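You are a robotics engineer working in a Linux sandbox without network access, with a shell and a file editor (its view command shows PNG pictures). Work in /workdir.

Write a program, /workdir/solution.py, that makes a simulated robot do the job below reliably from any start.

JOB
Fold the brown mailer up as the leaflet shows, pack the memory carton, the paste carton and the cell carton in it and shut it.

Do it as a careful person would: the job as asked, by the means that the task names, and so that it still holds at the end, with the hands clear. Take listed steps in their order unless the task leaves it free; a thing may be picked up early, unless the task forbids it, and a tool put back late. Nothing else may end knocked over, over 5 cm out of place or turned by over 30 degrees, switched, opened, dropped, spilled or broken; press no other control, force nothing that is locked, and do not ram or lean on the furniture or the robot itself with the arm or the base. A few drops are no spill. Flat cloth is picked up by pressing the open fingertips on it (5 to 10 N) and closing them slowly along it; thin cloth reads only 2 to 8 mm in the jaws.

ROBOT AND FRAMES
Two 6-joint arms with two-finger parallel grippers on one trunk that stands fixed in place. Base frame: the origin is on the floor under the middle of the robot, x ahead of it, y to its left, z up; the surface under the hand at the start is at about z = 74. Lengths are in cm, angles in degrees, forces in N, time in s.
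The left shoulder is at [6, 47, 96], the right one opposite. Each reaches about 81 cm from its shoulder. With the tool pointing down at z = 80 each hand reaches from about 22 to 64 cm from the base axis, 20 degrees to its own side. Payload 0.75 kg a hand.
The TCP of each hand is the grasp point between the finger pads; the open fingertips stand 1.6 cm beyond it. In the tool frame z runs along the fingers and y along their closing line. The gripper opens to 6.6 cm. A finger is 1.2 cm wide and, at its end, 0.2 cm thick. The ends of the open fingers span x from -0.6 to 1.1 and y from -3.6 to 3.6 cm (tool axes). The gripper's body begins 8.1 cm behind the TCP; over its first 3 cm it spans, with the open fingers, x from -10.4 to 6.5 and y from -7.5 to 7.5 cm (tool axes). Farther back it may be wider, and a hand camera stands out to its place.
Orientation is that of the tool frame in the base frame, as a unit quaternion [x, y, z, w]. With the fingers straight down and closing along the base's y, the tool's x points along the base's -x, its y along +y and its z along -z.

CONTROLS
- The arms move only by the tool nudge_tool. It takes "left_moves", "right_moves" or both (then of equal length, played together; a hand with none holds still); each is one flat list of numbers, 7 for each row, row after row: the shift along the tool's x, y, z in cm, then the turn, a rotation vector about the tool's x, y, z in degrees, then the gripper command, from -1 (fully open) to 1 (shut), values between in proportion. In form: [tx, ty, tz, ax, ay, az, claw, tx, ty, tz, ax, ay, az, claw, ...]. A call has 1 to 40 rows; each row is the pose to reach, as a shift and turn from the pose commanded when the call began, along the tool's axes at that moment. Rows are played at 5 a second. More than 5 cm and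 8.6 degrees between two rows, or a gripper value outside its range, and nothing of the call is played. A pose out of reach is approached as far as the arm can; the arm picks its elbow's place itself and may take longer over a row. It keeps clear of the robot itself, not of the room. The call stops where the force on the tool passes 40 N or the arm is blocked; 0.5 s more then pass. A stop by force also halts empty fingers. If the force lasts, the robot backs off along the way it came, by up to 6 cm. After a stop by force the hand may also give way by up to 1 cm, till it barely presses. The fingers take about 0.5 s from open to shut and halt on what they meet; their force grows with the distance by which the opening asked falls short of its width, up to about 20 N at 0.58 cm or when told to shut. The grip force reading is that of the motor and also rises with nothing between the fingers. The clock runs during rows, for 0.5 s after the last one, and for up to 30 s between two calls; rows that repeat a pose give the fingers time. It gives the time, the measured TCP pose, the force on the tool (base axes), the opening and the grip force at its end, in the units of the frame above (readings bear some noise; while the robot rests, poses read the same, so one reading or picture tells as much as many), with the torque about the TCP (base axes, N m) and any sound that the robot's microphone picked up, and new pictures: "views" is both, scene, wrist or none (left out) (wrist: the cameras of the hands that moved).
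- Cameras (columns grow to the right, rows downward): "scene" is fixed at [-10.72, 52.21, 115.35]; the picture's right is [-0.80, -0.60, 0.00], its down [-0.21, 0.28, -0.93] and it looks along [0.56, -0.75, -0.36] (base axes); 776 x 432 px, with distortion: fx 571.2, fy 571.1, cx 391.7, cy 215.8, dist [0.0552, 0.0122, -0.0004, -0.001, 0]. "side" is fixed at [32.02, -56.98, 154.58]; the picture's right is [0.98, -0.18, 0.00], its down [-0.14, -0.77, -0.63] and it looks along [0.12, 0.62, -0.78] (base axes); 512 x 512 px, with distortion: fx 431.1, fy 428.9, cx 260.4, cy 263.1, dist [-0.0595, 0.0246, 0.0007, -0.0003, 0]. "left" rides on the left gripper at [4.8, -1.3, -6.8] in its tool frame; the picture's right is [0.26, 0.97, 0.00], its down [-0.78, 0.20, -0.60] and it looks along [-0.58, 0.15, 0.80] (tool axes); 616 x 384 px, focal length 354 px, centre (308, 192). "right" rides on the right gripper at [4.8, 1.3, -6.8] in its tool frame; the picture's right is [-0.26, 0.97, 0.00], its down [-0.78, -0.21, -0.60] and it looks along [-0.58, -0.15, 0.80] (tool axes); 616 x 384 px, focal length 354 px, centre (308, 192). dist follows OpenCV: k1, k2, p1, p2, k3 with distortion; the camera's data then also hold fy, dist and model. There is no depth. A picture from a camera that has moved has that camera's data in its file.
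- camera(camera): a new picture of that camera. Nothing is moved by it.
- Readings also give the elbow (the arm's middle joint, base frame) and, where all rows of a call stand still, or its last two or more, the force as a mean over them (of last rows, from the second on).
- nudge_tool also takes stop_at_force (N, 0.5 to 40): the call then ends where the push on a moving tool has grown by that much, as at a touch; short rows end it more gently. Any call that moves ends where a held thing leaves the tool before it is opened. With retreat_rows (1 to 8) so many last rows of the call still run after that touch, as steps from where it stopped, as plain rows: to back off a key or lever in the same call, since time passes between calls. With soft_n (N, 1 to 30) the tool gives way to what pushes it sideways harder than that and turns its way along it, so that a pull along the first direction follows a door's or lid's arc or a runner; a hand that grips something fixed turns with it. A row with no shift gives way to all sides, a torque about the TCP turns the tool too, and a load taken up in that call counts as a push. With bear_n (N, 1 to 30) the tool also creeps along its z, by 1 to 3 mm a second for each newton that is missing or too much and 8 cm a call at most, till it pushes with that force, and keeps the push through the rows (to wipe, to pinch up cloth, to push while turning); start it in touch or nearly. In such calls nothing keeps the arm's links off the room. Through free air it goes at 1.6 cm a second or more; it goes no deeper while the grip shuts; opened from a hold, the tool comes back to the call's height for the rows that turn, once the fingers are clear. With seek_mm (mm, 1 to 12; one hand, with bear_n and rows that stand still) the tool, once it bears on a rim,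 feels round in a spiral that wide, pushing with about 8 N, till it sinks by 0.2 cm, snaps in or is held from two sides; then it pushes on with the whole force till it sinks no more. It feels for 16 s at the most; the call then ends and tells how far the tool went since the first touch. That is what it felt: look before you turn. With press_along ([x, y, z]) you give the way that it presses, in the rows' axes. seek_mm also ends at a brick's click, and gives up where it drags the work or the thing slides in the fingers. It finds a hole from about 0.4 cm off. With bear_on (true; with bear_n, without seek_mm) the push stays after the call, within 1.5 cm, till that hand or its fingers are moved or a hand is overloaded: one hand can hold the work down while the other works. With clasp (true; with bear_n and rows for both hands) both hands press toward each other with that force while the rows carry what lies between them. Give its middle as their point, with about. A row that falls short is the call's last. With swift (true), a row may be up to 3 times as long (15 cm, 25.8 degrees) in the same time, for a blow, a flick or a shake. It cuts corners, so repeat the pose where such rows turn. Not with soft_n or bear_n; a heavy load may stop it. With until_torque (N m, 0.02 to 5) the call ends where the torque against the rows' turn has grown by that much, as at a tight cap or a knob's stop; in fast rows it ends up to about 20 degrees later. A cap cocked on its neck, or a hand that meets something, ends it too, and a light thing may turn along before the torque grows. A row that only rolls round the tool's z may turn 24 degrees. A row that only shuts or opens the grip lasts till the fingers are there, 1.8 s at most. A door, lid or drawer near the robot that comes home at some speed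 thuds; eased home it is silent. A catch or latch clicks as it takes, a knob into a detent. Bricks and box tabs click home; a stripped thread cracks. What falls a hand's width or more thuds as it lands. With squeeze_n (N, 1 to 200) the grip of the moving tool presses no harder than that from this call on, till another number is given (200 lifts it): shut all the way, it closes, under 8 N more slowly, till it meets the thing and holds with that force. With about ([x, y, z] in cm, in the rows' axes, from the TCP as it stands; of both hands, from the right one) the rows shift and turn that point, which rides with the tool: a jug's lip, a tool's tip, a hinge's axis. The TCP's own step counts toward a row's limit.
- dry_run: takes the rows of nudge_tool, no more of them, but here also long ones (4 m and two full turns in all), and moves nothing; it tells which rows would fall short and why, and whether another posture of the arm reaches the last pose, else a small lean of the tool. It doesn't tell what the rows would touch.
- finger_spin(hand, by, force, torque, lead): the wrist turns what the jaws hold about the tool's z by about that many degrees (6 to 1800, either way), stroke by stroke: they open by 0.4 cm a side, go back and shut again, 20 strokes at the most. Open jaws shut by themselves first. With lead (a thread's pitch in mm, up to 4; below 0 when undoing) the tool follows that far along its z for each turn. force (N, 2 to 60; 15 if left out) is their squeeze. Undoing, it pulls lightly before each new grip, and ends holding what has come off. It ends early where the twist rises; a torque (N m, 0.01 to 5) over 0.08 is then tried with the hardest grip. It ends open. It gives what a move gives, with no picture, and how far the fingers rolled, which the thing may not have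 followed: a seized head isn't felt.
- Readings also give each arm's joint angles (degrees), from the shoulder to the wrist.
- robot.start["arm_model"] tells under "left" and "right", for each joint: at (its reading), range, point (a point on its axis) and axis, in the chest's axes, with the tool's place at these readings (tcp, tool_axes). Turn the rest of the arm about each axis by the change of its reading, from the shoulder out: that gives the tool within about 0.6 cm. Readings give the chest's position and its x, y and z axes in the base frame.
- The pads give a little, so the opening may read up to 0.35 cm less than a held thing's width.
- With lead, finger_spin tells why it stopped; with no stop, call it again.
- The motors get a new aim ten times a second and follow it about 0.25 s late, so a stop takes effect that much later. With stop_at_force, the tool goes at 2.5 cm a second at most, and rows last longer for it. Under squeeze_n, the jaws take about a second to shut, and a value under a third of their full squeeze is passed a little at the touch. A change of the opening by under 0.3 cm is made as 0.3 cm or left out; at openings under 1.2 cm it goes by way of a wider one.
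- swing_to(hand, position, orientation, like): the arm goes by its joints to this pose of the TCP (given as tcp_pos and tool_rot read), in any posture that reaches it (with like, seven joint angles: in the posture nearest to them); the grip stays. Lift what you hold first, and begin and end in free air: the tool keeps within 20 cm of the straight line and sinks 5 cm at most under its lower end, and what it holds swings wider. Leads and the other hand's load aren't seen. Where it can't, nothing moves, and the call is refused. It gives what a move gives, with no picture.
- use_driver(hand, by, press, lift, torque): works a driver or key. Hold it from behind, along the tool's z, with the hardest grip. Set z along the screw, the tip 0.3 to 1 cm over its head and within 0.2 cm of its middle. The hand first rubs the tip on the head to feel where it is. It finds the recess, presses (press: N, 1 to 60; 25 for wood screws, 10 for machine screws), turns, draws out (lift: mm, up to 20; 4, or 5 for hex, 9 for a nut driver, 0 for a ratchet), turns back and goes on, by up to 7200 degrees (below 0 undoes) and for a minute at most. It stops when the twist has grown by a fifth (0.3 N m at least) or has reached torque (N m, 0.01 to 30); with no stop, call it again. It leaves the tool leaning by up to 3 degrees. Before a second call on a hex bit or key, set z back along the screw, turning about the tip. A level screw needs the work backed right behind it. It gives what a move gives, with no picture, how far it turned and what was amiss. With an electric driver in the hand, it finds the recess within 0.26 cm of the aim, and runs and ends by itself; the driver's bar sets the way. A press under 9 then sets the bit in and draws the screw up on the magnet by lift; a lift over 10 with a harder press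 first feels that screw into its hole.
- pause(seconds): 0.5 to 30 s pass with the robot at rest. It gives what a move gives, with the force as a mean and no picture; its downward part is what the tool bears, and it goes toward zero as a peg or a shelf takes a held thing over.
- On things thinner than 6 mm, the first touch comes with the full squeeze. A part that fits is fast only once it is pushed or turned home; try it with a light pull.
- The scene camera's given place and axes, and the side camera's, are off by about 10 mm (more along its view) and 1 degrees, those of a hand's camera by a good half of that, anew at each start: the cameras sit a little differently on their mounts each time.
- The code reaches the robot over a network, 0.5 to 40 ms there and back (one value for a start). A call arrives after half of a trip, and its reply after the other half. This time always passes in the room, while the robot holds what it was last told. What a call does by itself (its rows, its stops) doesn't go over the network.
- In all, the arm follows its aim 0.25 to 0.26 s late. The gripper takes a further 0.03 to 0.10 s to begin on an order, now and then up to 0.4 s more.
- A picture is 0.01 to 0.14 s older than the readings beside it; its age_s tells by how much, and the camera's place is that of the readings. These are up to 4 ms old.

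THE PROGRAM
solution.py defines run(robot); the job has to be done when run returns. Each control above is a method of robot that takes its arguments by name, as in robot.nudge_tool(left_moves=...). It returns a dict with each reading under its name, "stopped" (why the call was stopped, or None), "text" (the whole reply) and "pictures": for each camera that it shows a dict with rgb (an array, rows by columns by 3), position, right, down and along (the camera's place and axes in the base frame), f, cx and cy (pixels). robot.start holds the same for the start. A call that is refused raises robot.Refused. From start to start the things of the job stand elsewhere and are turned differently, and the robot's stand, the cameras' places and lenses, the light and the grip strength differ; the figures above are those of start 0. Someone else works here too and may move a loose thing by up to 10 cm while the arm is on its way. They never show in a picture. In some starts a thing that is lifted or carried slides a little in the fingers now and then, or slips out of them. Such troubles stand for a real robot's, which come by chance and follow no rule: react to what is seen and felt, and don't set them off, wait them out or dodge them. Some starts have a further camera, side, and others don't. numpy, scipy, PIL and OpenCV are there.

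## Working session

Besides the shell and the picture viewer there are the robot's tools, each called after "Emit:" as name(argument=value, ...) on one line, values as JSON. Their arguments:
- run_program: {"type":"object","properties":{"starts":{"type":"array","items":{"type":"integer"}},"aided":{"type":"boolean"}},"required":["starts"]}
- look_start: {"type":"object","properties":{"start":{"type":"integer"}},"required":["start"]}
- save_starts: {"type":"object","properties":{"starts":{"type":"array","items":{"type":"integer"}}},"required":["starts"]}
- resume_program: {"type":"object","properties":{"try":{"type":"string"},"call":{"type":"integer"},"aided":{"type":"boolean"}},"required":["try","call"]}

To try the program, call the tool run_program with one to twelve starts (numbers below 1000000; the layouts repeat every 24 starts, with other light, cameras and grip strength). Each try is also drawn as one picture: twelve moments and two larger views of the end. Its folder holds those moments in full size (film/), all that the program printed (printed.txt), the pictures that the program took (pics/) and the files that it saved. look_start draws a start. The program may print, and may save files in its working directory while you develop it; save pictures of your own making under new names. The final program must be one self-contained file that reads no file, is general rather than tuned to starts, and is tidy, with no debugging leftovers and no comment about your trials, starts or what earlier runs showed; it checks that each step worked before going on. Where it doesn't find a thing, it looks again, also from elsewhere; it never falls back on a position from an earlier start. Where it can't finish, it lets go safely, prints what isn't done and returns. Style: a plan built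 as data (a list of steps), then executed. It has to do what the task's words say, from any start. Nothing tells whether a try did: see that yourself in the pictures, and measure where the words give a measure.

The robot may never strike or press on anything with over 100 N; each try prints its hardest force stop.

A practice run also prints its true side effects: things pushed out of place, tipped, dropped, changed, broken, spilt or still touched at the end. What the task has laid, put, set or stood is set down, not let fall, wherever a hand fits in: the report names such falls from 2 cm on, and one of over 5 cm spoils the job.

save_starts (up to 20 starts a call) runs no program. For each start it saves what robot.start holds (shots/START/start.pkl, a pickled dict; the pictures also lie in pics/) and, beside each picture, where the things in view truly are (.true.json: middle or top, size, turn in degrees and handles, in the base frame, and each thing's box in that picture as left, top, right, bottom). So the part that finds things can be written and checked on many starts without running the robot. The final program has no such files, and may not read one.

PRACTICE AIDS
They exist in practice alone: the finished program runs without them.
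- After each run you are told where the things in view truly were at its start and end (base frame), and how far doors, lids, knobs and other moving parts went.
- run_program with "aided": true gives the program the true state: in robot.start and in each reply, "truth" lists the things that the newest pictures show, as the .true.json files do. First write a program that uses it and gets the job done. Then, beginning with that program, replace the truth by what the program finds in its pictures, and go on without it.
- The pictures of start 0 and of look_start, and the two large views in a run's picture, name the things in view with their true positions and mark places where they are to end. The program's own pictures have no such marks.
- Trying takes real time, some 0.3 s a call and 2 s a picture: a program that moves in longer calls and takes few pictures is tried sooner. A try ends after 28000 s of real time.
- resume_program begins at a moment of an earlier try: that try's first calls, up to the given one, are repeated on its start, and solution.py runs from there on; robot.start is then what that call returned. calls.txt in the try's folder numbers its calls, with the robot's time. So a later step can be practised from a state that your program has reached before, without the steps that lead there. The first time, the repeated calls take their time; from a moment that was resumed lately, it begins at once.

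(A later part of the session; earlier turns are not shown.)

```bash
cd /workdir; cat src/core.py
```

```text
"""Folds the brown mailer, packs the three cartons in it and shuts it."""
import re
from copy import deepcopy
from dataclasses import dataclass, field, replace
from functools import partial
from itertools import product
from typing import Callable

import cv2
import numpy as np
from scipy.ndimage import map_coordinates
from scipy.spatial.transform import Rotation

# ---------------------------------------------------------------- geometry

TABLE = 74.0
SIDES = {"left": 1, "right": -1}
OTHER = {"left": "right", "right": "left"}


class Failed(Exception):
    """A step did not come out as it should."""


class Stopped(Failed):
    """The robot ended a move early."""


def vec(*values):
    return np.array(values, float)


def unit(v):
    return np.asarray(v, float) / np.linalg.norm(v)


def sin(degrees):
    return np.sin(np.radians(degrees))


def cos(degrees):
    return np.cos(np.radians(degrees))


def wrap(degrees):
    return (degrees + 180) % 360 - 180


def rot_x(a):
    c, s = cos(a), sin(a)
    return np.array([[1, 0, 0], [0, c, -s], [0, s, c]])


def rot_y(a):
    c, s = cos(a), sin(a)
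    return np.array([[c, 0, s], [0, 1, 0], [-s, 0, c]])


def rot_z(a):
    c, s = cos(a), sin(a)
    return np.array([[c, -s, 0], [s, c, 0], [0, 0, 1]])


def rot(vector):
    return Rotation.from_rotvec(vector, degrees=True).as_matrix()


def turn_between(a, b):
    """Rotation vector in degrees, in the axes of a, that leads from a to b."""
    return Rotation.from_matrix(a.T @ b).as_rotvec(degrees=True)


def heading(azimuth):
    return vec(cos(azimuth), sin(azimuth), 0)


def facing(along, closing):
    """Tool axes with the fingers `along`, closing as nearly along `closing` as may be."""
    y = unit(closing - along * (closing @ along))
    return np.column_stack([np.cross(y, along), y, along])


def aim(azimuth, tilt, camera):
    """Tool axes: down with the hand camera toward the azimuth `camera`, then
    tilted so that the fingertips lead toward `azimuth`."""
    x = heading(camera)
    down = np.column_stack([x, np.cross([0, 0, -1], x), [0, 0, -1]])
    return rot(heading(azimuth - 90) * tilt) @ down


# ---------------------------------------------------------------- the arms

UPPER_ARM = vec(5.955, 0, 30)
FOREARM = 30.0
WRIST_TO_TCP = 19.97
OPEN = 6.6
JOINT_LOW = vec(-170, -100, 16, -172, 6, -172)
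JOINT_HIGH = vec(170, 68, 174, 172, 123, 172)
JOINT_ROOM = vec(20, 6, 14, 50, 14, 25)
JOINT_STIFFNESS = vec(43, 265, 227, 10, 37, 10.4)
LAG_FORWARD = vec(0.12, 0.45, 0.35, 0.0, 0.25, 0.3)
LAG_BACKWARD = vec(0.05, -0.8, -0.5, -0.4, -0.25, -0.2)

# Balls (x, y, z, radius) about the TCP that have to stay off the robot's base,
# the base's front edge (x, z), and the gripper's corners that may meet the table.
HAND_BALLS = np.array([[x, y * s, z, r] for s in (1, -1) for x, y, z, r in (
    (0, 0, 2.2, 2.4), (0, 3.6, -4.6, 3.9), (0, 5.2, -8.6, 3.6), (5.4, 1.4, -8, 1.5),
    (-10, 1, -11.1, 2.3), (-0.6, 0, -18.4, 4.8), (0, 0, -14, 4.2), (0.2, 3.5, -0.2, 2.1))])
BASE_EDGE = vec(16.7, 82.3)
HAND_CORNERS = np.array([[x, y * s, z] for s in (1, -1) for x, y, z in (
    (2, 7.5, -8.1), (-2, 7.5, -8.1), (6.3, 2.5, -7.5), (-11, 3, -11))])


def shoulder(side):
    return vec(6, 47 * SIDES[side], 96)


def forward(side, q, jacobian=False):
    """TCP position and tool axes for six joint angles."""
    g, root = -SIDES[side], shoulder(side)
    waist = rot_z(g * q[0])
    upper = waist @ rot_y(q[1])
    lower = upper @ rot_y(q[2])
    rolled = lower @ rot_z(g * q[3])
    hand = rolled @ rot_y(q[4])
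    elbow = root + upper @ UPPER_ARM
    wrist = elbow + lower[:, 2] * FOREARM
    tcp = wrist + hand[:, 2] * WRIST_TO_TCP
    if not jacobian:
        return tcp, hand @ rot_z(g * q[5])
    axes = np.array([g * waist[:, 2], waist[:, 1], upper[:, 1],
                     g * lower[:, 2], rolled[:, 1], g * hand[:, 2]])
    return axes, np.array([root, root, elbow, wrist, wrist, wrist])


def inverse(side, tcp, axes):
    """Joint angles, elbow up, for a tool pose; None beyond the arm's length."""
    g, length = -SIDES[side], np.linalg.norm(UPPER_ARM)
    wrist = tcp - axes[:, 2] * WRIST_TO_TCP - shoulder(side)
    bend = (wrist @ wrist - length ** 2 - FOREARM ** 2) / (2 * FOREARM * length)
    if abs(bend) > 1:
        return None
    bend = np.degrees(np.arccos(bend))
    crank = np.degrees(np.arctan2(UPPER_ARM[0], UPPER_ARM[2]))
    waist = np.degrees(np.arctan2(wrist[1], wrist[0]))
    lift = np.degrees(np.arctan2(np.hypot(*wrist[:2]), wrist[2])
                      - np.arctan2(FOREARM * sin(bend), length + FOREARM * cos(bend))) - crank
    w = (rot_z(waist) @ rot_y(lift + bend + crank)).T @ axes
    hand = np.degrees([g * np.arctan2(w[1, 2], w[0, 2]), np.arccos(np.clip(w[2, 2], -1, 1)),
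                       g * np.arctan2(w[2, 1], -w[2, 0])])
    return np.r_[g * waist, lift, bend + crank, hand]


@dataclass
class Hand:
    """Where a hand is to be. `tip` is the point between the fingertips, or,
    with `finger` = +-1, the inner edge of the fingertip on that side of the
    tool's y. `push` is the force to put on what the tip touches."""
    tip: np.ndarray
    axes: np.ndarray
    width: float = 0.0
    finger: int = 0
    push: np.ndarray = field(default_factory=lambda: np.zeros(3))
    shut: bool = False

    @property
    def lever(self):
        return self.axes @ vec(0.31, self.finger * self.width / 2, 1.6)

    @property
    def tcp(self):
        return self.tip - self.lever

    @property
    def claw(self):
        return 1.0 if self.shut else float(np.clip(1 - 2 * self.width / OPEN, -1, 1))

    def by_finger(self, finger):
        other = replace(self, finger=finger)
        return replace(other, tip=self.tcp + other.lever)

    def moved(self, shift, **changes):
        return replace(self, tip=self.tip + shift, **changes)

    def raised(self, height, **changes):
        return self.moved(vec(0, 0, height), push=np.zeros(3), **changes)

    def backed(self, distance, **changes):
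        return self.moved(-self.axes[:, 2] * distance, push=np.zeros(3), **changes)

    def pushing(self, force):
        """The same pose, bearing down with this force."""
        return replace(self, push=vec(0, 0, -force))

    def opened(self, width):
        return replace(self.by_finger(0), width=width, shut=False, push=np.zeros(3))

    def toward(self, end, part):
        """The pose that lies this part of the way to `end`."""
        start = self.by_finger(end.finger)
        return replace(end, tip=start.tip + (end.tip - start.tip) * part,
                       axes=start.axes @ rot(turn_between(start.axes, end.axes) * part),
                       width=start.width + (end.width - start.width) * part,
                       push=start.push + (end.push - start.push) * part)


def camera_pose(picture):
    axes = np.column_stack([picture["right"], picture["down"], picture["along"]])
    return vec(*picture["position"]), Rotation.from_matrix(axes).as_matrix()


class Arm:
    """One arm: how its readings differ from the truth, and what it was last told."""

    def __init__(self, side, reading):
        self.side = side
        self.offset = np.zeros(6)
        self.shift = np.zeros(3)
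        self.drift = np.zeros(6)
        self.take(reading)
        self.restart()
        (tcp, tool), (eye, axes) = self.read, camera_pose(reading["pictures"][side])
        self.lens = tool.T @ (eye - tcp), tool.T @ axes

    def take(self, reading):
        self.read = (vec(*reading[self.side + "_tcp_pos"]),
                     Rotation.from_quat(reading[self.side + "_tool_rot"]).as_matrix())
        self.width = reading[self.side + "_grip_width"]
        self.force = vec(*reading[self.side + "_wrist_force"])

    def restart(self):
        """After a stop the robot's command is the pose that it measures."""
        self.command = self.read
        self.goal = self.now()

    def true_pose(self, read):
        tcp, axes = forward(self.side, inverse(self.side, *read) + self.offset)
        return tcp + self.shift, axes

    def now(self, finger=0):
        tcp, axes = self.true_pose(self.read)
        hand = Hand(tcp, axes, self.width, finger)
        return hand.moved(hand.lever)

    def joints(self, hand):
        """True joint angles for a pose, or None where the arm can't take it."""
        q = inverse(self.side, hand.tcp - self.shift, hand.axes)
        if q is None or (q - self.offset < JOINT_LOW).any() or (q - self.offset > JOINT_HIGH).any():
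            return None
        return q

    def ease(self, hands):
        """How well the arm can follow these poses: below 0 not at all, 1 with room to spare."""
        worst, last = 1.0, None
        for hand in hands:
            q = inverse(self.side, hand.tcp - self.shift, hand.axes)
            if q is None:
                return -9.0
            q, tcp = q - self.offset, hand.tcp
            gap = (tcp + HAND_BALLS[:, :3] @ hand.axes.T)[:, ::2] - BASE_EDGE
            base = np.linalg.norm(np.maximum(gap, 0), axis=1) + np.minimum(gap.max(1), 0)
            table = tcp[2] + (HAND_CORNERS @ hand.axes[2]).min() - TABLE
            worst = min(worst, *(np.minimum(q - JOINT_LOW, JOINT_HIGH - q) / JOINT_ROOM),
                        ((base - HAND_BALLS[:, 3]).min() - 0.5) / 2, (table - 0.5) / 1.5)
            if last is not None and np.abs(q - last).max() > 150:
                return -9.0
            last = q
        return worst

    def give(self, q, hand):
        """How far the soft joints must be led on to exert the hand's push."""
        axes, points = forward(self.side, q, jacobian=True)
        torque = (np.cross(hand.tip - points, hand.push) * axes).sum(1) / 100
        return np.degrees(torque / JOINT_STIFFNESS)

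    def commands(self, hands):
        """Poses to ask for so that the arm truly passes through these."""
        last = inverse(self.side, self.goal.tcp - self.shift, self.goal.axes)
        last = last + self.give(last, self.goal)
        poses, drift = [], self.drift
        for hand in hands:
            q = self.joints(hand)
            if q is None:
                raise Failed(f"the {self.side} arm can't reach {hand.tip.round(1)}")
            q = q + self.give(q, hand)
            drift = np.clip(drift + wrap(q - last) / 0.1, -1, 1)
            lag = (LAG_FORWARD + LAG_BACKWARD + drift * (LAG_FORWARD - LAG_BACKWARD)) / 2
            poses.append(forward(self.side, q - self.offset + lag))
            last = q
        self.drift = drift
        return poses


class Body:
    """Both arms, moved by true fingertip poses in the base frame."""

    def __init__(self, robot):
        self.robot = robot
        self.reply = robot.start
        self.arms = {side: Arm(side, robot.start) for side in SIDES}
        self.clicks = 0
        self.carrying = False

    def __getitem__(self, side):
        return self.arms[side]

    def note(self, reply):
        self.reply = reply
        for arm in self.arms.values():
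            arm.take(reply)
        self.clicks += "click" in reply["text"]

    def wait(self, seconds):
        self.note(self.robot.pause(seconds=seconds))

    def choose(self, side, poses, *choices):
        """The first values among the choices with which `poses` comes easily to the arm."""
        best = (-np.inf, None)
        for ranks in product(*(range(len(values)) for values in choices)):
            values = [options[rank] for options, rank in zip(choices, ranks)]
            if 1 - 0.04 * sum(ranks) > best[0]:
                ease = self[side].ease(poses(*values))
                if ease > 0 and ease - 0.04 * sum(ranks) > best[0]:
                    best = (ease - 0.04 * sum(ranks), values)
        if best[1] is None:
            raise Failed(f"the {side} arm can't reach {poses(*values)[0].tip.round(1)}")
        return best[1]

    def move(self, step=3.0, turn=7.0, dwell=0, squeeze=None, swift=False, **ways):
        """Leads each hand named through its list of poses, in step with the other."""
        ways = {side: way if isinstance(way, list) else [way] for side, way in ways.items()}
        rows = {side: [self[side].goal] for side in ways}
        for k in range(max(map(len, ways.values()))):
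            legs = {side: (rows[side][-1], way[min(k, len(way) - 1)]) for side, way in ways.items()}
            count = max(max(np.linalg.norm(b.tip - a.by_finger(b.finger).tip) / step,
                            np.linalg.norm(turn_between(a.axes, b.axes)) / turn,
                            np.linalg.norm(b.push - a.push) / 5, 1) for a, b in legs.values())
            count = int(np.ceil(count - 1e-6))
            for side, (a, b) in legs.items():
                rows[side] += [a.toward(b, (i + 1) / count) for i in range(count)]
        self.play({side: way[1:] + way[-1:] * dwell for side, way in rows.items()}, squeeze, swift)

    def play(self, rows, squeeze=None, swift=False):
        """Sends rows of hand poses. Where card merely slides in the fingers the
        robot stops and drops both hands' aims; they are then taken up again."""
        poses = {side: self[side].commands(way) for side, way in rows.items()}
        todo = [{side: (*poses[side][k], way[k]) for side, way in rows.items()}
                for k in range(len(next(iter(rows.values()))))]
        options = {name: value for name, value in (("squeeze_n", squeeze), ("swift", swift)) if value}
        slides = 0
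        while todo:
            todo = self.split(todo, 3 if swift else 1)
            aims = {side: (*arm.command, arm.goal) for side, arm in self.arms.items()}
            try:
                self.send(todo[:40], options)
                todo = todo[40:]
            except Stopped as stop:
                row, slides = re.search(r"row (\d+).*left the tool", str(stop)), slides + 1
                if row is None or slides > 3 or self.carrying:
                    raise
                todo = [{**aims, **step} for step in todo[max(int(row[1]) - 1, 0):]]

    def split(self, todo, stride):
        """The same way in rows that are short enough for the robot."""
        last, plan = {side: arm.command for side, arm in self.arms.items()}, []
        for step in todo:
            legs = {side: (tcp - last[side][0], turn_between(last[side][1], axes))
                    for side, (tcp, axes, _) in step.items()}
            count = 1 + int(max(max(np.linalg.norm(shift) / 4.9, np.linalg.norm(turn) / 8.5)
                                for shift, turn in legs.values()) / stride)
            plan += [{side: (last[side][0] + shift * part, last[side][1] @ rot(turn * part), step[side][2])
                      for side, (shift, turn) in legs.items()} for part in np.arange(1, count + 1) / count]
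            last = step
        return plan

    def send(self, plan, options):
        call = dict(options)
        for side in plan[0]:
            origin, frame = self[side].command
            call[side + "_moves"] = [
                float(value) for tcp, axes, hand in (row[side] for row in plan)
                for value in (*frame.T @ (tcp - origin), *turn_between(frame, axes), hand.claw)]
        self.note(self.robot.nudge_tool(**call))
        text = self.reply["text"]
        why = self.reply["stopped"] or next(
            (words for words in ("out of reach", "meet the robot") if words in text), None)
        if why:
            for arm in self.arms.values():
                arm.restart()
            raise Stopped(str(why))
        for side, (tcp, axes, hand) in plan[-1].items():
            self[side].command, self[side].goal = (tcp, axes), hand

    def swing(self, dwell=0, **goals):
        """Goes through free air: the tips on straight lines, the wrists by their joints."""
        ends = {}
        for side, goal in goals.items():
            arm = self[side]
            start, q = arm.goal.by_finger(goal.finger), arm.joints(goal)
            if q is None:
                raise Failed(f"the {side} arm can't reach {goal.tip.round(1)}")
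            ends[side] = (start, inverse(side, start.tcp - arm.shift, start.axes), q)
        count = 1 + int(max(max(np.abs(b - a).max() / 7, np.linalg.norm(goals[side].tip - start.tip) / 4)
                            for side, (start, a, b) in ends.items()))
        rows = {side: [] for side in goals}
        for side, (start, a, b) in ends.items():
            for part in np.arange(1, count + 1) / count:
                tcp, axes = forward(side, a + (b - a) * part)
                hand = replace(goals[side], tip=tcp + self[side].shift, axes=axes)
                hand = hand.moved(hand.lever)
                line = start.toward(goals[side], part).tip
                rows[side].append(hand.raised(max(line[2] - hand.tip[2], 0)))
        self.play({side: way + way[-1:] * dwell for side, way in rows.items()})


class Frame:
    """Axes in which poses are written. Mirrored axes turn the left hand's poses into the right hand's."""

    def __init__(self, origin, axes):
        self.origin, self.axes = origin, axes
        self.sign = int(np.sign(np.linalg.det(axes)))

    def __call__(self, tip, axes, width=0.0, finger=0, push=(0, 0, 0), shut=False):
        return Hand(self.origin + self.axes @ tip, self.axes @ axes * (1, self.sign, 1),
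                    width, finger * self.sign, self.axes @ push, shut)
```

```bash
cd /workdir; cat src/model.py src/sight.py
```

```text
# ---------------------------------------------------------------- the things
# The mailer's frame lies on the table under the middle of its floor: x points to the
# lid, y to the left. All outlines are those of the flat blank.

CARD = 0.3
WALL_X, WALL_HEIGHT, LID_LENGTH = 5.15, 6.3, 9.94
SIDE_Y, EAR_Y, WING_Y = 8.82, 8.5, 7.71
TOP_Y, INNER_Y, EDGE_Y = 15.13, 15.82, 21.8


def mirrored(half):
    return half + [(x, -y) for x, y in half[::-1]]


class Face:
    """A flat convex piece of a thing, with points spread along its edges and over it."""

    def __init__(self, outline, thickness, spacing):
        corners = np.array(outline, float)
        sides = np.roll(corners, -1, 0) - corners
        lengths = np.linalg.norm(sides, axis=1)
        normals = sides[:, ::-1] * (1, -1) / lengths[:, None]
        self.normals = normals * np.sign(((corners - corners.mean(0)) * normals).sum(1))[:, None]
        self.limits = (corners * self.normals).sum(1)
        self.thickness = thickness
        self.corners = np.c_[corners, np.full(len(corners), thickness / 2)]
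        self.rim, self.outward = np.array([
            ((*corner + side * along / length, thickness / 2), (*normal, 0))
            for corner, side, length, normal in zip(corners, sides, lengths, self.normals) if length > 0.9
            for along in np.linspace(0.3, length - 0.3, max(2, int(length / spacing)))]).swapaxes(0, 1)
        grid = corners.mean(0) + np.mgrid[-4:5, -4:5].reshape(2, -1).T * 4 * spacing
        grid = grid[self.holds(grid, -0.2)]
        self.spread = np.c_[grid, np.full(len(grid), thickness / 2)]

    def holds(self, points, margin=0.0):
        return (points[:, :2] @ self.normals.T <= self.limits + margin).all(1)


class Thing:
    """Something made of faces. `place` is x, y, turn, lift, pitch and roll."""
    halo = np.zeros((0, 3))

    def __init__(self, name, place):
        self.name = name
        self.place = np.r_[place, np.zeros(6 - len(place))].astype(float)

    @property
    def origin(self):
        return vec(self.place[0], self.place[1], TABLE + self.place[3])

    @property
    def axes(self):
        return rot_z(self.place[2]) @ rot_y(self.place[4]) @ rot_x(self.place[5])

    def at(self, *place):
        other = deepcopy(self)
        Thing.__init__(other, self.name, place)
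        return other

    def gather(self, kind):
        """The faces' corners, rim or spread points in the base frame."""
        return np.vstack([getattr(self.faces[name], kind) @ axes.T + shift
                          for name, (axes, shift) in self.frames().items()])

    def pierce(self, eye, points):
        """For rays from the eye through the points: how far along them (1 at the
        point) the first face lies, and that face's normal."""
        first, normal = np.full(len(points), np.inf), np.zeros((len(points), 3))
        for name, (axes, shift) in self.frames().items():
            face, start, way = self.faces[name], (eye - shift) @ axes, (points - eye) @ axes
            far = (face.thickness / 2 - start[2]) / np.where(way[:, 2] == 0, 1e-9, way[:, 2])
            hit = (far > 0) & (far < first) & face.holds(start + way * far[:, None], 0.1)
            first[hit], normal[hit] = far[hit], axes[:, 2]
        return first, normal


def panels():
    """name: (parent, a point of the crease, the way out from it, outline)."""
    table = {
        "floor": (None, (0, 0), (1, 0), mirrored([(-5.15, 8.82), (5.15, 8.82)])),
        "front wall": ("floor", (-5.15, 0), (-1, 0), mirrored([(-11.37, 8.5), (-5.15, 8.5)])),
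        "back wall": ("floor", (5.15, 0), (1, 0), mirrored([(5.15, 8.5), (11.45, 8.5)])),
        "lid": ("back wall", (11.45, 0), (1, 0), mirrored([(11.45, 7.71), (21.39, 7.71)])),
        "tuck": ("lid", (21.39, 0), (1, 0), mirrored([(21.39, 7.22), (25, 7.2), (26.42, 6.62), (27.02, 5.2)]))}
    ear = [(5.5, 8.5), (5.5, 12.6), (5.75, 13.05), (9.6, 13.05), (11.1, 10.7), (11.2, 8.5)]
    for side, s in SIDES.items():
        for name, parent, y, outline in (
                ("front ear", "front wall", EAR_Y, [(-x, y) for x, y in ear]),
                ("back ear", "back wall", EAR_Y, ear),
                ("wing", "lid", WING_Y, [(11.75, 7.71), (11.8, 8.5), (12.3, 9.7), (13.7, 11.4), (16, 13),
                                         (19, 13), (20.72, 7.71)]),
                ("outer wall", "floor", SIDE_Y, [(-5.3, 8.82), (-5.3, 15.13), (5.3, 15.13), (5.3, 8.82)]),
                ("wall top", f"{side} outer wall", TOP_Y,
                 [(-4.95, 15.13), (-4.91, 15.82), (4.91, 15.82), (4.95, 15.13)]),
                ("inner wall", f"{side} wall top", INNER_Y,
                 [(-4.91, 15.82), (-4.6, 21.8), (4.6, 21.8), (4.91, 15.82)])):
            table[f"{side} {name}"] = (parent, (0, s * y), (0, s), [(x, s * y) for x, y in outline])
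    return table


PANELS = panels()


class Mailer(Thing):
    """Where the mailer lies, and how far each crease is folded (degrees)."""
    faces = {name: Face(panel[3], CARD, 0.7) for name, panel in PANELS.items()}

    def __init__(self, place, folds=()):
        super().__init__("mailer", place)
        self.folds = {**dict.fromkeys(PANELS, 0.0), **dict(folds)}

    def folded(self, folds):
        return Mailer(self.place, {**self.folds, **folds})

    def frames(self):
        """For each panel, axes and shift that take points of the flat blank to where it has them."""
        frames = {"floor": (self.axes, self.origin)}
        for name, (parent, crease, out, _) in PANELS.items():
            if parent:
                axes, shift = frames[parent]
                hinge = vec(*crease, CARD / 2)
                fold = rot_x(out[1] * self.folds[name]) if out[1] else rot_y(-out[0] * self.folds[name])
                frames[name] = axes @ fold, shift + axes @ (hinge - fold @ hinge)
        return frames


# ---------------------------------------------------------------- the cartons

CARTONS = {"memory": vec(8.2, 4.2, 1.6), "paste": vec(9.0, 2.6, 1.8), "cell": vec(5.2, 3.6, 1.6)}


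class Carton(Thing):
    """A small box; its frame lies under its middle, with x along its length."""

    def __init__(self, name, place, size=None):
        super().__init__(name, place)
        self.size = CARTONS[name] if size is None else size
        self.faces, self.sides = {}, {}
        self.halo = np.array([(self.size / 2 + (2, 2, 0)) * (i, j, 1) for i, j in product((-1, 0, 1), repeat=2) if i or j])
        for k, sign in product(range(3), (1, -1)):
            axes = np.roll(np.eye(3), 2 - k, 1) * (1, sign, sign)
            a, b, depth = np.abs(self.size @ axes) / 2
            self.faces[k, sign] = Face(mirrored([(-a, b), (a, b)]), 0, 0.35)
            self.sides[k, sign] = axes, axes[:, 2] * depth + vec(0, 0, self.size[2] / 2)

    def frames(self):
        own, origin = self.axes, self.origin
        return {name: (own @ axes, origin + own @ shift) for name, (axes, shift) in self.sides.items()}


# ---------------------------------------------------------------- seeing

# How much a pixel is like a thing, from log(red / green) and log(green / blue):
# the least of some linear measures, about 0 on the table and 1 on the thing.
TINTS = {"mailer": ((2.2, 2.2, -0.3), (3.3, -3.3, 2.2)),
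         "memory": ((-2.6, 0, -0.1), (0, 3.3, 0.2)),
         "paste": ((0, -2.6, 0), (-3.3, 0, 0.2)),
         "cell": ((-2.6, 2.6, -0.7), (4, 0, 0.8))}

# In the tool's axes: a finger's edges (y from its pad) and the gripper's boxes.
FINGER_EDGES = np.array([((0.8, 0.26, 1.6), (1.59, 1.74, -2.09)),
                         ((-0.17, 0, 1.6), (-1.49, 0.36, -2.09)),
                         ((-0.17, 0, 1.6), (0.8, 0, 1.6))])
FINGER_HULL = np.array([*product((-0.3, 0.9), (-0.1, 0.4), (1.7,)), *product((-2.9, 2.5), (0, 3.2), (-5.5, -8))])
GRIPPER_BOXES = [np.array(list(product(*box))) for box in (
    ((-3.5, 3.5), (-8, 8), (-8, -11)), ((-4, 4), (-4, 4), (-8, -22)),
    ((3, 7), (-4, 4), (-6.5, -10.5)), ((-12, -3), (-3.5, 3.5), (-10, -15)))]
CUBE = np.array(list(product((-1, 1), repeat=3)))


class View:
    """One picture. `mount` turns (degrees) and shifts the camera in its own axes,
    from where the robot believes it to where it is."""

    def __init__(self, name, picture, body, mount):
        self.picture, self.mount, self.arm = picture, mount, body.arms.get(name)
        self.given = camera_pose(picture)
        self.focal = vec(picture["f"], picture.get("fy", picture["f"]))
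        self.centre = vec(picture["cx"], picture["cy"])
        self.bulge = picture.get("dist", (0, 0))[:2]
        if self.arm:
            tool = self.given[1] @ self.arm.lens[1].T
            self.read = self.arm.read = self.given[0] - tool @ self.arm.lens[0], tool
            self.width = self.arm.width
        self.pixels = cv2.GaussianBlur(picture["rgb"], (0, 0), 0.7)
        self.postures = [(arm, arm.read, arm.width) for arm in body.arms.values()]
        self.masked = self.robot_mask()

    def pose(self):
        eye, axes = self.given
        if self.arm:
            tcp, tool = self.arm.true_pose(self.read)
            carry = tool @ self.read[1].T
            eye, axes = tcp + carry @ (eye - self.read[0]), carry @ axes
        return eye + axes @ self.mount[3:], axes @ rot(self.mount[:3])

    def project(self, points, pose=None):
        eye, axes = pose or self.pose()
        local = (points - eye) @ axes
        flat = local[..., :2] / np.maximum(local[..., 2:], 0.5)
        square = np.minimum((flat ** 2).sum(-1, keepdims=True), 1.5)
        return flat * (1 + square * (self.bulge[0] + square * self.bulge[1])) * self.focal + self.centre

    def robot_mask(self):
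        """Where the robot itself is in the picture."""
        mask, pose = np.zeros(self.pixels.shape[:2], np.uint8), self.pose()
        for arm, read, width in self.postures:
            tcp, axes = arm.true_pose(read)
            parts = [FINGER_HULL * (1, s, 1) + (0, s * width / 2, 0) for s in (1, -1)]
            parts = [tcp + part @ axes.T for part in parts + GRIPPER_BOXES * (arm is not self.arm)]
            if arm is not self.arm:
                joints = forward(arm.side, inverse(arm.side, *read), jacobian=True)[1]
                parts += [np.vstack([joints[k] + 4 * CUBE, joints[k + 1] + 4 * CUBE]) for k in (1, 2)]
            for part in parts:
                if ((part - pose[0]) @ pose[1][:, 2]).max() > 1:
                    hull = cv2.convexHull(self.project(part, pose).clip(-2e4, 2e4).astype(np.int32))
                    cv2.fillConvexPoly(mask, hull, 1)
        return cv2.dilate(mask, np.ones((7, 7))) > 0

    def colours(self):
        """Logarithms of the brightness, of red / green and of green / blue."""
        red, green, blue = np.log(self.pixels.astype(np.float32) + 10).transpose(2, 0, 1)
        return (red + green + blue) / 3, red - green, green - blue

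    def layer(self, name):
        """The likeness to a thing, or "light"; not a number where the robot is."""
        light, a, b = self.colours()
        if name != "light":
            light = np.minimum(*(i * a + j * b + k for i, j, k in TINTS[name])).clip(-0.3, 1.5)
        return np.where(self.masked, np.nan, light)


def read_off(layer, pixels, order=1):
    return map_coordinates(layer, [pixels[..., 1], pixels[..., 0]], order=order, cval=np.nan)


def find_steps(layer, pixels, normals, reach, signed=True):
    """Looks along each normal, `reach` pixels either way, for the layer's best step
    down. Gives its place along the normal, and its height (nan where unseen)."""
    stride = np.maximum(reach / 12, 0.5)
    line = pixels[:, None] + normals[:, None] * (np.arange(-15, 16) * stride[:, None])[..., None]
    values = read_off(layer, line)
    steps, places = values[:, :-6] - values[:, 6:], np.arange(-12, 13)
    unseen = np.isnan(steps[:, 10:15]).any(1)
    steps = np.nan_to_num(steps if signed else np.abs(steps))
    best = np.argmax(steps * np.exp(-(places * stride[:, None] / reach[:, None]) ** 2), 1)
    height = steps[np.arange(len(best)), best]
    weight = (steps - 0.6 * height[:, None]).clip(0) * (np.abs(places - places[best, None]) < 6)
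    return (weight * places).sum(1) / (weight.sum(1) + 1e-9) * stride, np.where(unseen, np.nan, height)


class Sighting:
    """The edges of a thing in one view; `others` are things that may hide it."""
    doubt = 0.2

    def __init__(self, view, thing, others=()):
        self.view, self.thing, self.others = view, thing, others
        self.tint, self.light = view.layer(thing.name), view.layer("light")
        self.depends = [thing.place, getattr(thing, "folds", None), view.mount]
        self.depends += [view.arm.offset, view.arm.shift] if view.arm else []

    def points(self):
        return self.thing.gather("rim")[self.chosen] + self.margin

    def predict(self):
        """Picks the rim points that are in sight, and the way across the edge at each."""
        thing, eye = self.thing, self.view.pose()[0]
        frames = thing.frames()
        points = thing.gather("rim")
        names = np.repeat(np.arange(len(frames)), [len(thing.faces[name].rim) for name in frames])
        normal = np.array([axes[:, 2] for axes, _ in frames.values()])[names]
        outward = np.vstack([thing.faces[name].outward @ axes.T for name, (axes, _) in frames.items()])
        far = np.linalg.norm(points - eye, axis=1)
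        across = np.cross(np.cross(normal, outward), points - eye)
        across *= (np.sign((across * outward).sum(1)) / (np.linalg.norm(across, axis=1) + 1e-9))[:, None]
        front = np.min([other.pierce(eye, points)[0] for other in (thing, *self.others)], 0)
        behind, its_normal = thing.pierce(eye, points + 0.45 * across)
        outer = np.isinf(behind)
        unlike = (np.abs((normal * its_normal).sum(1)) < 0.85) | ((behind - 1) * far > 2.5)
        chosen = ((front - 1) * far > -0.3) & (outer | unlike & isinstance(thing, Mailer))
        away = ((points - eye) * outward).sum(1) > 0
        lift = np.sign((normal * across).sum(1)) * away * CARD / 2 * isinstance(thing, Mailer)
        self.chosen, self.margin = chosen, (normal * lift[:, None])[chosen]
        self.across, self.outer, self.face = across[chosen], outer[chosen], names[chosen]

    def steps(self, reach):
        place, height = find_steps(self.tint, self.pixels, self.normals, reach)
        inner, rise = find_steps(self.light, self.pixels, self.normals, reach, signed=False)
        return np.where(self.outer, place, inner), np.where(self.outer, height / 0.3, rise / 0.12)

    def match(self, reach):
        """Finds each edge within `reach` cm of where it is expected."""
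        self.predict()
        points, pose = self.points(), self.view.pose()
        self.pixels = self.view.project(points, pose)
        slope = (self.view.project(points + 0.05 * self.across, pose) - self.pixels) / 0.05
        self.scale = np.linalg.norm(slope, axis=1).clip(0.1)
        self.normals = slope / self.scale[:, None]
        self.place, self.strength = self.steps(np.maximum(reach * self.scale, 2.5))
        self.strength[(points - pose[0]) @ pose[1][:, 2] < 3] = np.nan
        self.found = self.strength > 1
        self.target = (self.pixels * self.normals).sum(1) + self.place
        self.noise = np.hypot(1.2, self.doubt * self.scale) * np.where(self.outer, 1, 2)
        self.slack = np.maximum(0.6, reach * self.scale / self.noise / 3)[self.found]

    def misses(self):
        miss = (self.view.project(self.points()) * self.normals).sum(1) - self.target
        return (miss / self.noise)[self.found]

    def votes(self):
        """For each edge point in sight, from 1 where the picture has it to -1 where not."""
        self.match(2 * self.doubt)
        near = np.exp(-(self.place / np.hypot(2, 1.5 * self.doubt * self.scale)) ** 2)
        return np.nan_to_num(self.strength.clip(0, 2) * near - 1) * np.where(self.outer, 1, 0.5)


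class FingerSighting(Sighting):
    """A hand's own fingers in its camera: they tell how the camera sits."""
    doubt = 0.0

    def __init__(self, view):
        self.view, self.depends = view, [view.mount]
        self.light = -view.colours()[0]
        rim, way = [], []
        for s, (a, b) in product((1, -1), FINGER_EDGES):
            along = np.linspace(0.1, 0.9, int(2 + 4 * np.linalg.norm(b - a)))[:, None]
            rim.append((a + (b - a) * along + (0, view.width / 2, 0)) * (1, s, 1))
            way.append(np.tile((b - a) * (1, s, 1), (len(along), 1)))
        self.rim, self.way = np.vstack(rim), np.vstack(way)
        self.middle = np.sign(self.rim * (0, 1, 0)) * (view.width / 2 + 0.3) + (0.25, 0, -0.5)
        self.outer = np.ones(len(self.rim), bool)

    def points(self):
        tcp, axes = self.view.arm.true_pose(self.view.read)
        return tcp + self.rim @ axes.T

    def predict(self):
        axes = self.view.arm.true_pose(self.view.read)[1]
        across = np.cross(self.way @ axes.T, self.points() - self.view.pose()[0])
        sign = np.sign((across * ((self.rim - self.middle) @ axes.T)).sum(1))
        self.across = across * (sign / np.linalg.norm(across, axis=1))[:, None]

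    def steps(self, reach):
        place, height = find_steps(self.light, self.pixels, self.normals, reach)
        return place, height / 0.2


def unknown(values, spreads, keys=None, expected=None):
    """Names entries of an array or dict as open to fitting, within about `spreads`."""
    keys = range(len(spreads)) if keys is None else keys
    return [(values, key, values[key] if expected is None else expected, spread)
            for key, spread in zip(keys, spreads)]


def adjust(sightings, unknowns, reaches):
    """Changes the unknowns, in place, till the edges lie where the pictures have
    them. Gives how uncertain each one remains."""
    firm = np.array([spread for *_, spread in unknowns], float) ** -2
    for reach in reaches:
        for sighting in sightings:
            sighting.match(reach)
        for _ in range(2):
            curvature = np.diag(firm)
            slope = firm * [values[key] - expected for values, key, expected, _ in unknowns]
            for sighting in sightings:
                misses = sighting.misses()
                rates = np.zeros((len(unknowns), len(misses)))
                for rate, (values, key, *_) in zip(rates, unknowns):
                    if len(misses) and any(values is used for used in sighting.depends):
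                        values[key] += 0.01
                        rate[:] = (sighting.misses() - misses) / 0.01
                        values[key] -= 0.01
                weighted = rates / (sighting.slack / 0.6) ** 2 / (1 + (misses / sighting.slack) ** 2)
                curvature += weighted @ rates.T
                slope += weighted @ misses
            for (values, key, *_), change in zip(unknowns, np.linalg.solve(curvature, slope)):
                values[key] -= change
    return np.sqrt(np.diag(np.linalg.inv(curvature)))


def agreement(sightings):
    return sum(sighting.votes().sum() for sighting in sightings)


def share(sightings):
    """Which part of the outline that should be in sight is there in the pictures."""
    votes = np.concatenate([sighting.votes()[sighting.outer & np.isfinite(sighting.strength)]
                            for sighting in sightings])
    return (np.sum(votes > -0.3) + 2) / (len(votes) + 6)


def adjust_from(starts, sightings, unknowns, reaches):
    """Adjusts from each of several starts, given as changes of the first unknowns,
    and keeps what agrees best with the pictures."""
    def put(numbers):
        for (values, key, *_), number in zip(unknowns, numbers):
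            values[key] = number

    first, results = vec(*(values[key] for values, key, *_ in unknowns)), []
    for start in starts:
        put(first + np.pad(start, (0, len(first) - len(start))))
        adjust(sightings, unknowns, reaches)
        results.append((agreement(sightings), [values[key] for values, key, *_ in unknowns]))
    put(max(results)[1])


def search(thing, views, xs, ys, turns):
    """Puts the thing at the place, among those given, where the pictures show most
    of its colour on it and least around it. Gives that place's score."""
    grid = np.stack(np.meshgrid(xs, ys, thing.origin[2], indexing="ij"), -1)
    inside = (thing.gather("spread") - thing.origin) @ rot_z(thing.place[2])
    scores = np.zeros((len(turns), len(xs), len(ys)))
    for view in views:
        tint, pose = (view.layer(thing.name) / 0.8).clip(0, 1), view.pose()
        for score, turn in zip(scores, turns):
            on, off = (np.nan_to_num(read_off(tint, view.project(grid + points @ rot_z(turn).T, pose), 0) - even)
                       .sum(2) / max(len(points), 1) for points, even in ((inside, 0.5), (thing.halo, 0)))
            score += (on - off + cv2.dilate(on - off, np.ones((3, 3)))) / 2
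    turn, i, j = np.unravel_index(scores.argmax(), scores.shape)
    thing.place[:] = xs[i], ys[j], turns[turn], 0, 0, 0
    return scores
```

```bash
cd /workdir; cat src/bench.py src/layout.py
```

```text
# ---------------------------------------------------------------- the bench

# Where the mailer's floor lies best for both arms.
WORK = vec(42, -10, 0)

# Poses of a left hand about that place: its tip and its aim.
SURVEY = (((-2, 23, 24), (0, 5, 180)), ((-5, 25, 24), (180, 20, 180)), ((-2, 17, 15), (-90, 28, 180)),
          ((-4, 15, 14), (-100, 36, 150)), ((-2, 21, 19), (-90, 10, 90)), ((4, 21, 22), (-80, 25, 25)))
STAND_BY = ((-4, 21, 18), (-95, 27, 140))


def frame_at(place, side):
    """Axes on the table, mirrored so that y points to that hand's side."""
    return Frame(vec(*place[:2], TABLE), rot_z(place[2]) * (1, SIDES[side], 1))


class Bench:
    """What is known of the things on the table, and the means to look at them."""

    def __init__(self, robot):
        self.body = Body(robot)
        self.mounts = {name: np.zeros(6) for name in robot.start["pictures"]}
        self.mailer = Mailer(WORK)
        self.cartons = {name: Carton(name, WORK) for name in CARTONS}
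        self.table = self.flat_place = self.holder = None
        self.gauges, self.blanks, self.packed = [], [], set()

    @property
    def folds(self):
        return self.mailer.folds

    def frame(self, side):
        return frame_at(self.mailer.place, side)

    def view(self, name):
        reply = self.body.robot.camera(camera=name)
        return View(name, reply["pictures"][name], self.body, self.mounts[name])

    def stand_by(self, *sides):
        """Takes hands to where they are out of the way and see their side of the mailer."""
        tip, angles = STAND_BY
        self.body.swing(dwell=3, **{side: frame_at(WORK, side)(tip, aim(*angles), OPEN) for side in sides})

    def survey(self):
        """Pictures of the table from the fixed cameras and from several places with each hand."""
        views = []
        for tip, angles in SURVEY:
            self.body.swing(dwell=3, **{side: frame_at(WORK, side)(tip, aim(*angles), OPEN) for side in SIDES})
            views += [self.view(name) for name in (SIDES if views else self.mounts)]
        self.stand_by(*SIDES)
        return views + [self.view(side) for side in SIDES]

    def find_mounts(self, views):
        """Learns from the fingers in the pictures how each hand's camera sits."""
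        self.gauges, self.blanks = [], []
        for side in SIDES:
            fingers = [FingerSighting(view) for view in views if view.arm is self.body[side]][1:4]
            unknowns = unknown(self.mounts[side], (0.5, 0.5, 0.8, 0.5, 0.5, 0.5), (3, 4, 5, 0, 1, 2), 0)
            adjust_from(0.6 * CUBE, fingers, unknowns, (1, 1, 0.6, 0.4, 0.25, 0.15, 0.1, 0.1))
            self.gauges += fingers
        for view in views:
            view.masked = view.robot_mask()

    def calibrate(self, views, reaches):
        """Fits the arms' and cameras' errors to pictures of the flat blank. True if all then agree."""
        blanks = self.blanks + [self.mailer.at(*self.mailer.place[:3])]
        sightings = [Sighting(view, blanks[-1], self.cartons.values()) for view in views]
        unknowns = [entry for blank in blanks for entry in unknown(blank.place, (9, 9, 20))]
        for name, mount in self.mounts.items():
            unknowns += unknown(mount, (0.5,) * 5 + (0.8,) if name in SIDES else (1,) * 5 + (1.5,), expected=0)
        for arm in self.body.arms.values():
            unknowns += unknown(arm.offset, (0.7, 0.7, 0.7, 3, 3, 3), expected=0)
            unknowns += unknown(arm.shift, (0.7, 0.7, 0.2), expected=0)
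        adjust(self.gauges + sightings, unknowns, reaches)
        for arm in self.body.arms.values():
            arm.goal = arm.now()
        self.mailer.place[:] = blanks[-1].place
        sound = sum(share([sighting]) < 0.5 for sighting in sightings) < 3
        if sound:
            self.gauges, self.blanks = self.gauges + sightings, blanks
        return sound

    def find_carton(self, name, views, centre=WORK, span=50):
        """Seeks a carton within `span` of a place. True if its edges are there."""
        carton, steps = self.cartons[name], np.arange(-span, span, 1.5)
        xs, ys = centre[0] + steps, centre[1] + steps
        search(carton, views, xs[(xs > 18) & (xs < 80)], ys, np.arange(0, 180, 22.5))
        return self.fit_carton(name, views, (0, 45, 90, 135))

    def fit_carton(self, name, views, turns=(0,), spreads=(40, 3, 3), reaches=(2, 1.5, 1, 0.7, 0.5, 0.3)):
        carton = self.cartons[name]
        others = [self.mailer] + [other for other in self.cartons.values() if other is not carton]
        sightings = [Sighting(view, carton, others) for view in views]
        adjust_from(np.c_[list(turns)], sightings, unknown(carton.place, spreads, (2, 0, 1, 3, 4, 5)), reaches)
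        return share(sightings) > 0.5

    def look_at_carton(self, name, side):
        """Brings a carton's place up to date, and looks about for it where it has gone."""
        before, views = self.cartons[name].place.copy(), [self.view(side)]
        if self.fit_carton(name, views):
            return
        views += [self.view(camera) for camera in self.mounts if camera != side]
        if not (self.find_carton(name, views, before, 15) or self.find_carton(name, self.survey())):
            self.cartons[name].place[:] = before
            raise Failed(f"the {name} carton isn't in sight")

    def inspect(self, *creases, cameras=None):
        """Brings the mailer's place and folds up to date; the creases named may lie anywhere."""
        sightings = [Sighting(self.view(name), self.mailer, self.cartons.values()) for name in cameras or self.mounts]
        self.track(sightings, creases)

    def track(self, sightings, creases):
        adjust(sightings, unknown(self.mailer.place, (3, 3, 10)), (3, 2, 1.5, 1, 0.6, 0.4))
        if share(sightings) < 0.5:
            raise Failed("the mailer isn't where it should be")


# ---------------------------------------------------------------- room on the table
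# Maps are arrays over CELLS, the table's plane in steps of GRAIN.

GRAIN = 0.5
CELLS = np.stack(np.meshgrid(np.arange(8, 92, GRAIN), np.arange(-72, 44, GRAIN), TABLE, indexing="ij"), -1)[:, :, 0]

# Half the size of the strips about the mailer's floor in which the hands come down low.
HANDS_ROOM = np.array([(10, 28, 0), (13.5, 9, 0)])


def grown(area, margin):
    return cv2.distanceTransform((~area).astype(np.uint8), cv2.DIST_L2, 5) * GRAIN <= margin


def covered(*outlines):
    """The cells within any of these convex outlines."""
    area = np.zeros(CELLS.shape[:2], np.uint8)
    for outline in outlines:
        corners = np.rint((outline - CELLS[0, 0])[:, 1::-1] / GRAIN).astype(np.int32)
        cv2.fillConvexPoly(area, cv2.convexHull(corners), 1)
    return area > 0


def footprint(thing):
    return covered(*(thing.faces[name].corners @ axes.T + shift for name, (axes, shift) in thing.frames().items()))


def even_cells(views, seeds, taken, tops):
    """Where most pictures show the colour that they have at the seeds, and no edge."""
    even, total = np.zeros((2, *seeds.shape))
    for view in views:
        (eye, axes), pixels = view.pose(), view.project(CELLS)
        layers = np.array([read_off(cv2.GaussianBlur(layer, (0, 0), 1.2), pixels) for layer in view.colours()])
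        hidden = covered(*(eye + (top - eye) * (TABLE - eye[2]) / (top[:, 2:] - eye[2]) for top in tops))
        seen = np.isfinite(read_off(view.layer("light"), pixels)) & ((CELLS - eye) @ axes[:, 2] > 3)
        seen &= ~grown(taken | hidden, 1.8)
        if (seen & seeds).sum() > 60:
            layers = (layers - np.median(layers[:, seen & seeds], 1)[:, None, None]) * vec(1, 2, 2)[:, None, None]
            edge = np.linalg.norm(np.hypot(*np.gradient(layers, axis=(1, 2))), axis=0) > 0.035
            alike = (np.abs(layers[0]) < 0.5) & (np.hypot(*layers[1:]) < 0.16) & ~grown(edge, 0.5)
            weight = seen * (eye[2] - TABLE) / np.linalg.norm(CELLS - eye, axis=2) ** 3
            even, total = even + weight * alike, total + weight
    return ~grown(even <= 0.7 * total, 0.5)


def joined(area, seeds):
    """The pieces of an area that hold some of the seeds."""
    pieces = cv2.connectedComponents(area.astype(np.uint8), connectivity=4)[1]
    return area & (np.bincount(pieces[seeds], minlength=pieces.max() + 1) > 12)[pieces]


def bare_tables(views, mailer, cartons):
    """The free top of the table that the things lie on, and that of the table next to it."""
    tops = [carton.gather("corners") for carton in cartons]
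    taken, x, y = footprint(mailer) | covered(*tops), CELLS[..., 0], CELLS[..., 1]
    among = covered(np.vstack([*tops, mailer.origin]))
    seeds = grown(among, 2) | grown(taken, 5) & (x > mailer.origin[0]) & (y > mailer.origin[1] - 10)
    even = even_cells(views, seeds, taken, tops)
    known = CELLS[joined(even, seeds) | among]
    low, high = known.min(0) - 1, known.max(0) + 1
    within = ((CELLS >= low) & (CELLS <= high)).all(2)
    table = (grown(joined(even, grown(taken, 5)), 1.2) | grown(taken, 3)) & within
    seeds = (np.abs(y - low[1] + 3.5) < 1.2) & (x > low[0] + 8)
    beside = joined(even_cells(views, seeds, taken, tops), seeds) & (x > low[0] + 2) & (y < low[1])
    return table, ~grown(~grown(table | grown(beside, 1.2), 2.5), 2.5)


def look_up(area, points):
    index = np.rint((points[..., :2] - CELLS[0, 0, :2]) / GRAIN).astype(int).clip(0, np.array(area.shape) - 1)
    return area[index[..., 0], index[..., 1]]


def laid_out(points, places):
    """Points of a thing's own frame, for each of many places (x, y, turn) of the thing."""
    c, s = cos(places[..., 2:3]), sin(places[..., 2:3])
    return np.stack([places[..., :1] + c * points[:, 0] - s * points[:, 1],
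                     places[..., 1:2] + s * points[:, 0] + c * points[:, 1]], -1)


def outline(thing):
    return thing.at(0, 0, 0).gather("corners")


def hindrance(bench, *things):
    """How deep each cell lies in something that the blank must not run into.
    Over the table's near edge and over its left one it may hang."""
    cells = CELLS[bench.table]
    beside = (CELLS[..., 0] < cells[:, 0].min() + 4) | (CELLS[..., 1] > cells[:, 1].max() - 4)
    free = (bench.tables | beside | grown(footprint(bench.blanks[0]), 1.5)) & (CELLS[..., 0] > 13)
    for thing in things:
        free &= ~footprint(thing)
    return cv2.distanceTransform(grown(~free, 1.2).astype(np.uint8), cv2.DIST_L2, 5) * GRAIN


def work_places(bench):
    """Where to start folding and where to go on once the lid stands: as near to
    the best place as there is room for the blank and the hands."""
    depth, sides = hindrance(bench), HANDS_ROOM[0] * CUBE
    places = WORK + np.array(list(product(np.arange(-8.5, 0.1, 0.5), range(-5, 4), [0])))
    cost = 0.05 * np.linalg.norm(places - WORK, axis=1) + 0.3 * look_up(depth, laid_out(sides, places)).max(1)
    cost += look_up(depth, laid_out(outline(bench.mailer), places)).max(1)
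    cost += (CELLS[bench.table][:, 0].min() + 9.5 - places[:, 0]).clip(0)
    flat = places[np.argmin(cost)]
    return flat, np.maximum(flat, WORK)


def steering_poses(side, start, end, both, lean):
    """Fingertips that rest on the blank and go with it from one place to another."""
    spot = vec(1.5, 0, 0) + rot_z(-(start[2] + end[2]) / 2)[:, 1] * 11 * SIDES[side] if both else vec(4, 0, 0)
    tips = laid_out(spot[None], np.linspace(start, end, 6))[:, 0]
    return [Hand(vec(*tip, TABLE + 0.35), aim(-75 * SIDES[side], lean, 180)) for tip in tips]


def next_stage(bench, start, goal, depth):
    """A short move of the blank toward its goal that runs into nothing and that
    the hands can make. Turning it takes both hands; shifting it, one."""
    way = vec(*goal[:2] - start[:2], wrap(goal[2] - start[2]))
    shifts = [way[:2] * 15 / max(15, np.linalg.norm(way[:2])), *product(np.arange(-12, 13, 2), repeat=2)]
    moves = np.array([(*shift, way[2].clip(-limit, limit)) for shift in shifts for limit in (0, 15, 30, 50)])
    passed = start + moves * np.linspace(0.2, 1, 5)[:, None, None]
    cost = np.hypot(*(way - moves)[:, :2].T) + 0.4 * np.abs(way - moves)[:, 2]
    corners = outline(bench.mailer)
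    cost += 8 * (look_up(depth, laid_out(corners, passed)).max(2)
                 - look_up(depth, laid_out(corners, goal)).max() - 0.5).clip(0).mean(0)
    for move in moves[np.argsort(cost, kind="stable")]:
        for sides in (SIDES, ["right"], ["left"])[:1 if move[2] else 3]:
            poses = {side: partial(steering_poses, side, start, start + move, len(sides) > 1) for side in sides}
            try:
                return start + move, {side: poses[side](*bench.body.choose(side, poses[side], (33, 45)))
                                      for side in sides}
            except Failed:
                continue
    raise Failed("the blank is out of reach")


def near(place, goal, slack=1.0):
    return np.hypot(*place[:2] - goal[:2]) < 1.3 * slack and abs(wrap(place[2] - goal[2])) < 4 * slack


def work_area(bench):
    """The cells that the blank passes over on its way and that the hands need for folding it."""
    route, depth = [bench.mailer.place[:3]], hindrance(bench)
    while len(route) < 9 and not near(route[-1], bench.flat_place):
        route.append(next_stage(bench, route[-1], bench.flat_place, depth)[0])
    places = [place for a, b in zip(route, route[1:] + [bench.flat_place])
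              for place in np.linspace(a, b - (0, 0, b[2] - a[2] - wrap(b[2] - a[2])), 8)]
    blank = grown(np.any([footprint(bench.mailer.at(*place)) for place in places], 0), 1.5)
    return blank | covered(*(np.vstack([place + CUBE * size for place in (bench.flat_place, bench.box_place)])
                             for size in HANDS_ROOM))


def free_places(carton, area, turns):
    """Places at which the carton lies wholly within the area."""
    places = np.array([(*cell[:2], turn) for cell in CELLS[::2, ::2][area[::2, ::2]] for turn in turns]).reshape(-1, 3)
    return places[look_up(area, laid_out(carton.at(0, 0, 0).gather("rim")[::4], places)).all(1)]
```

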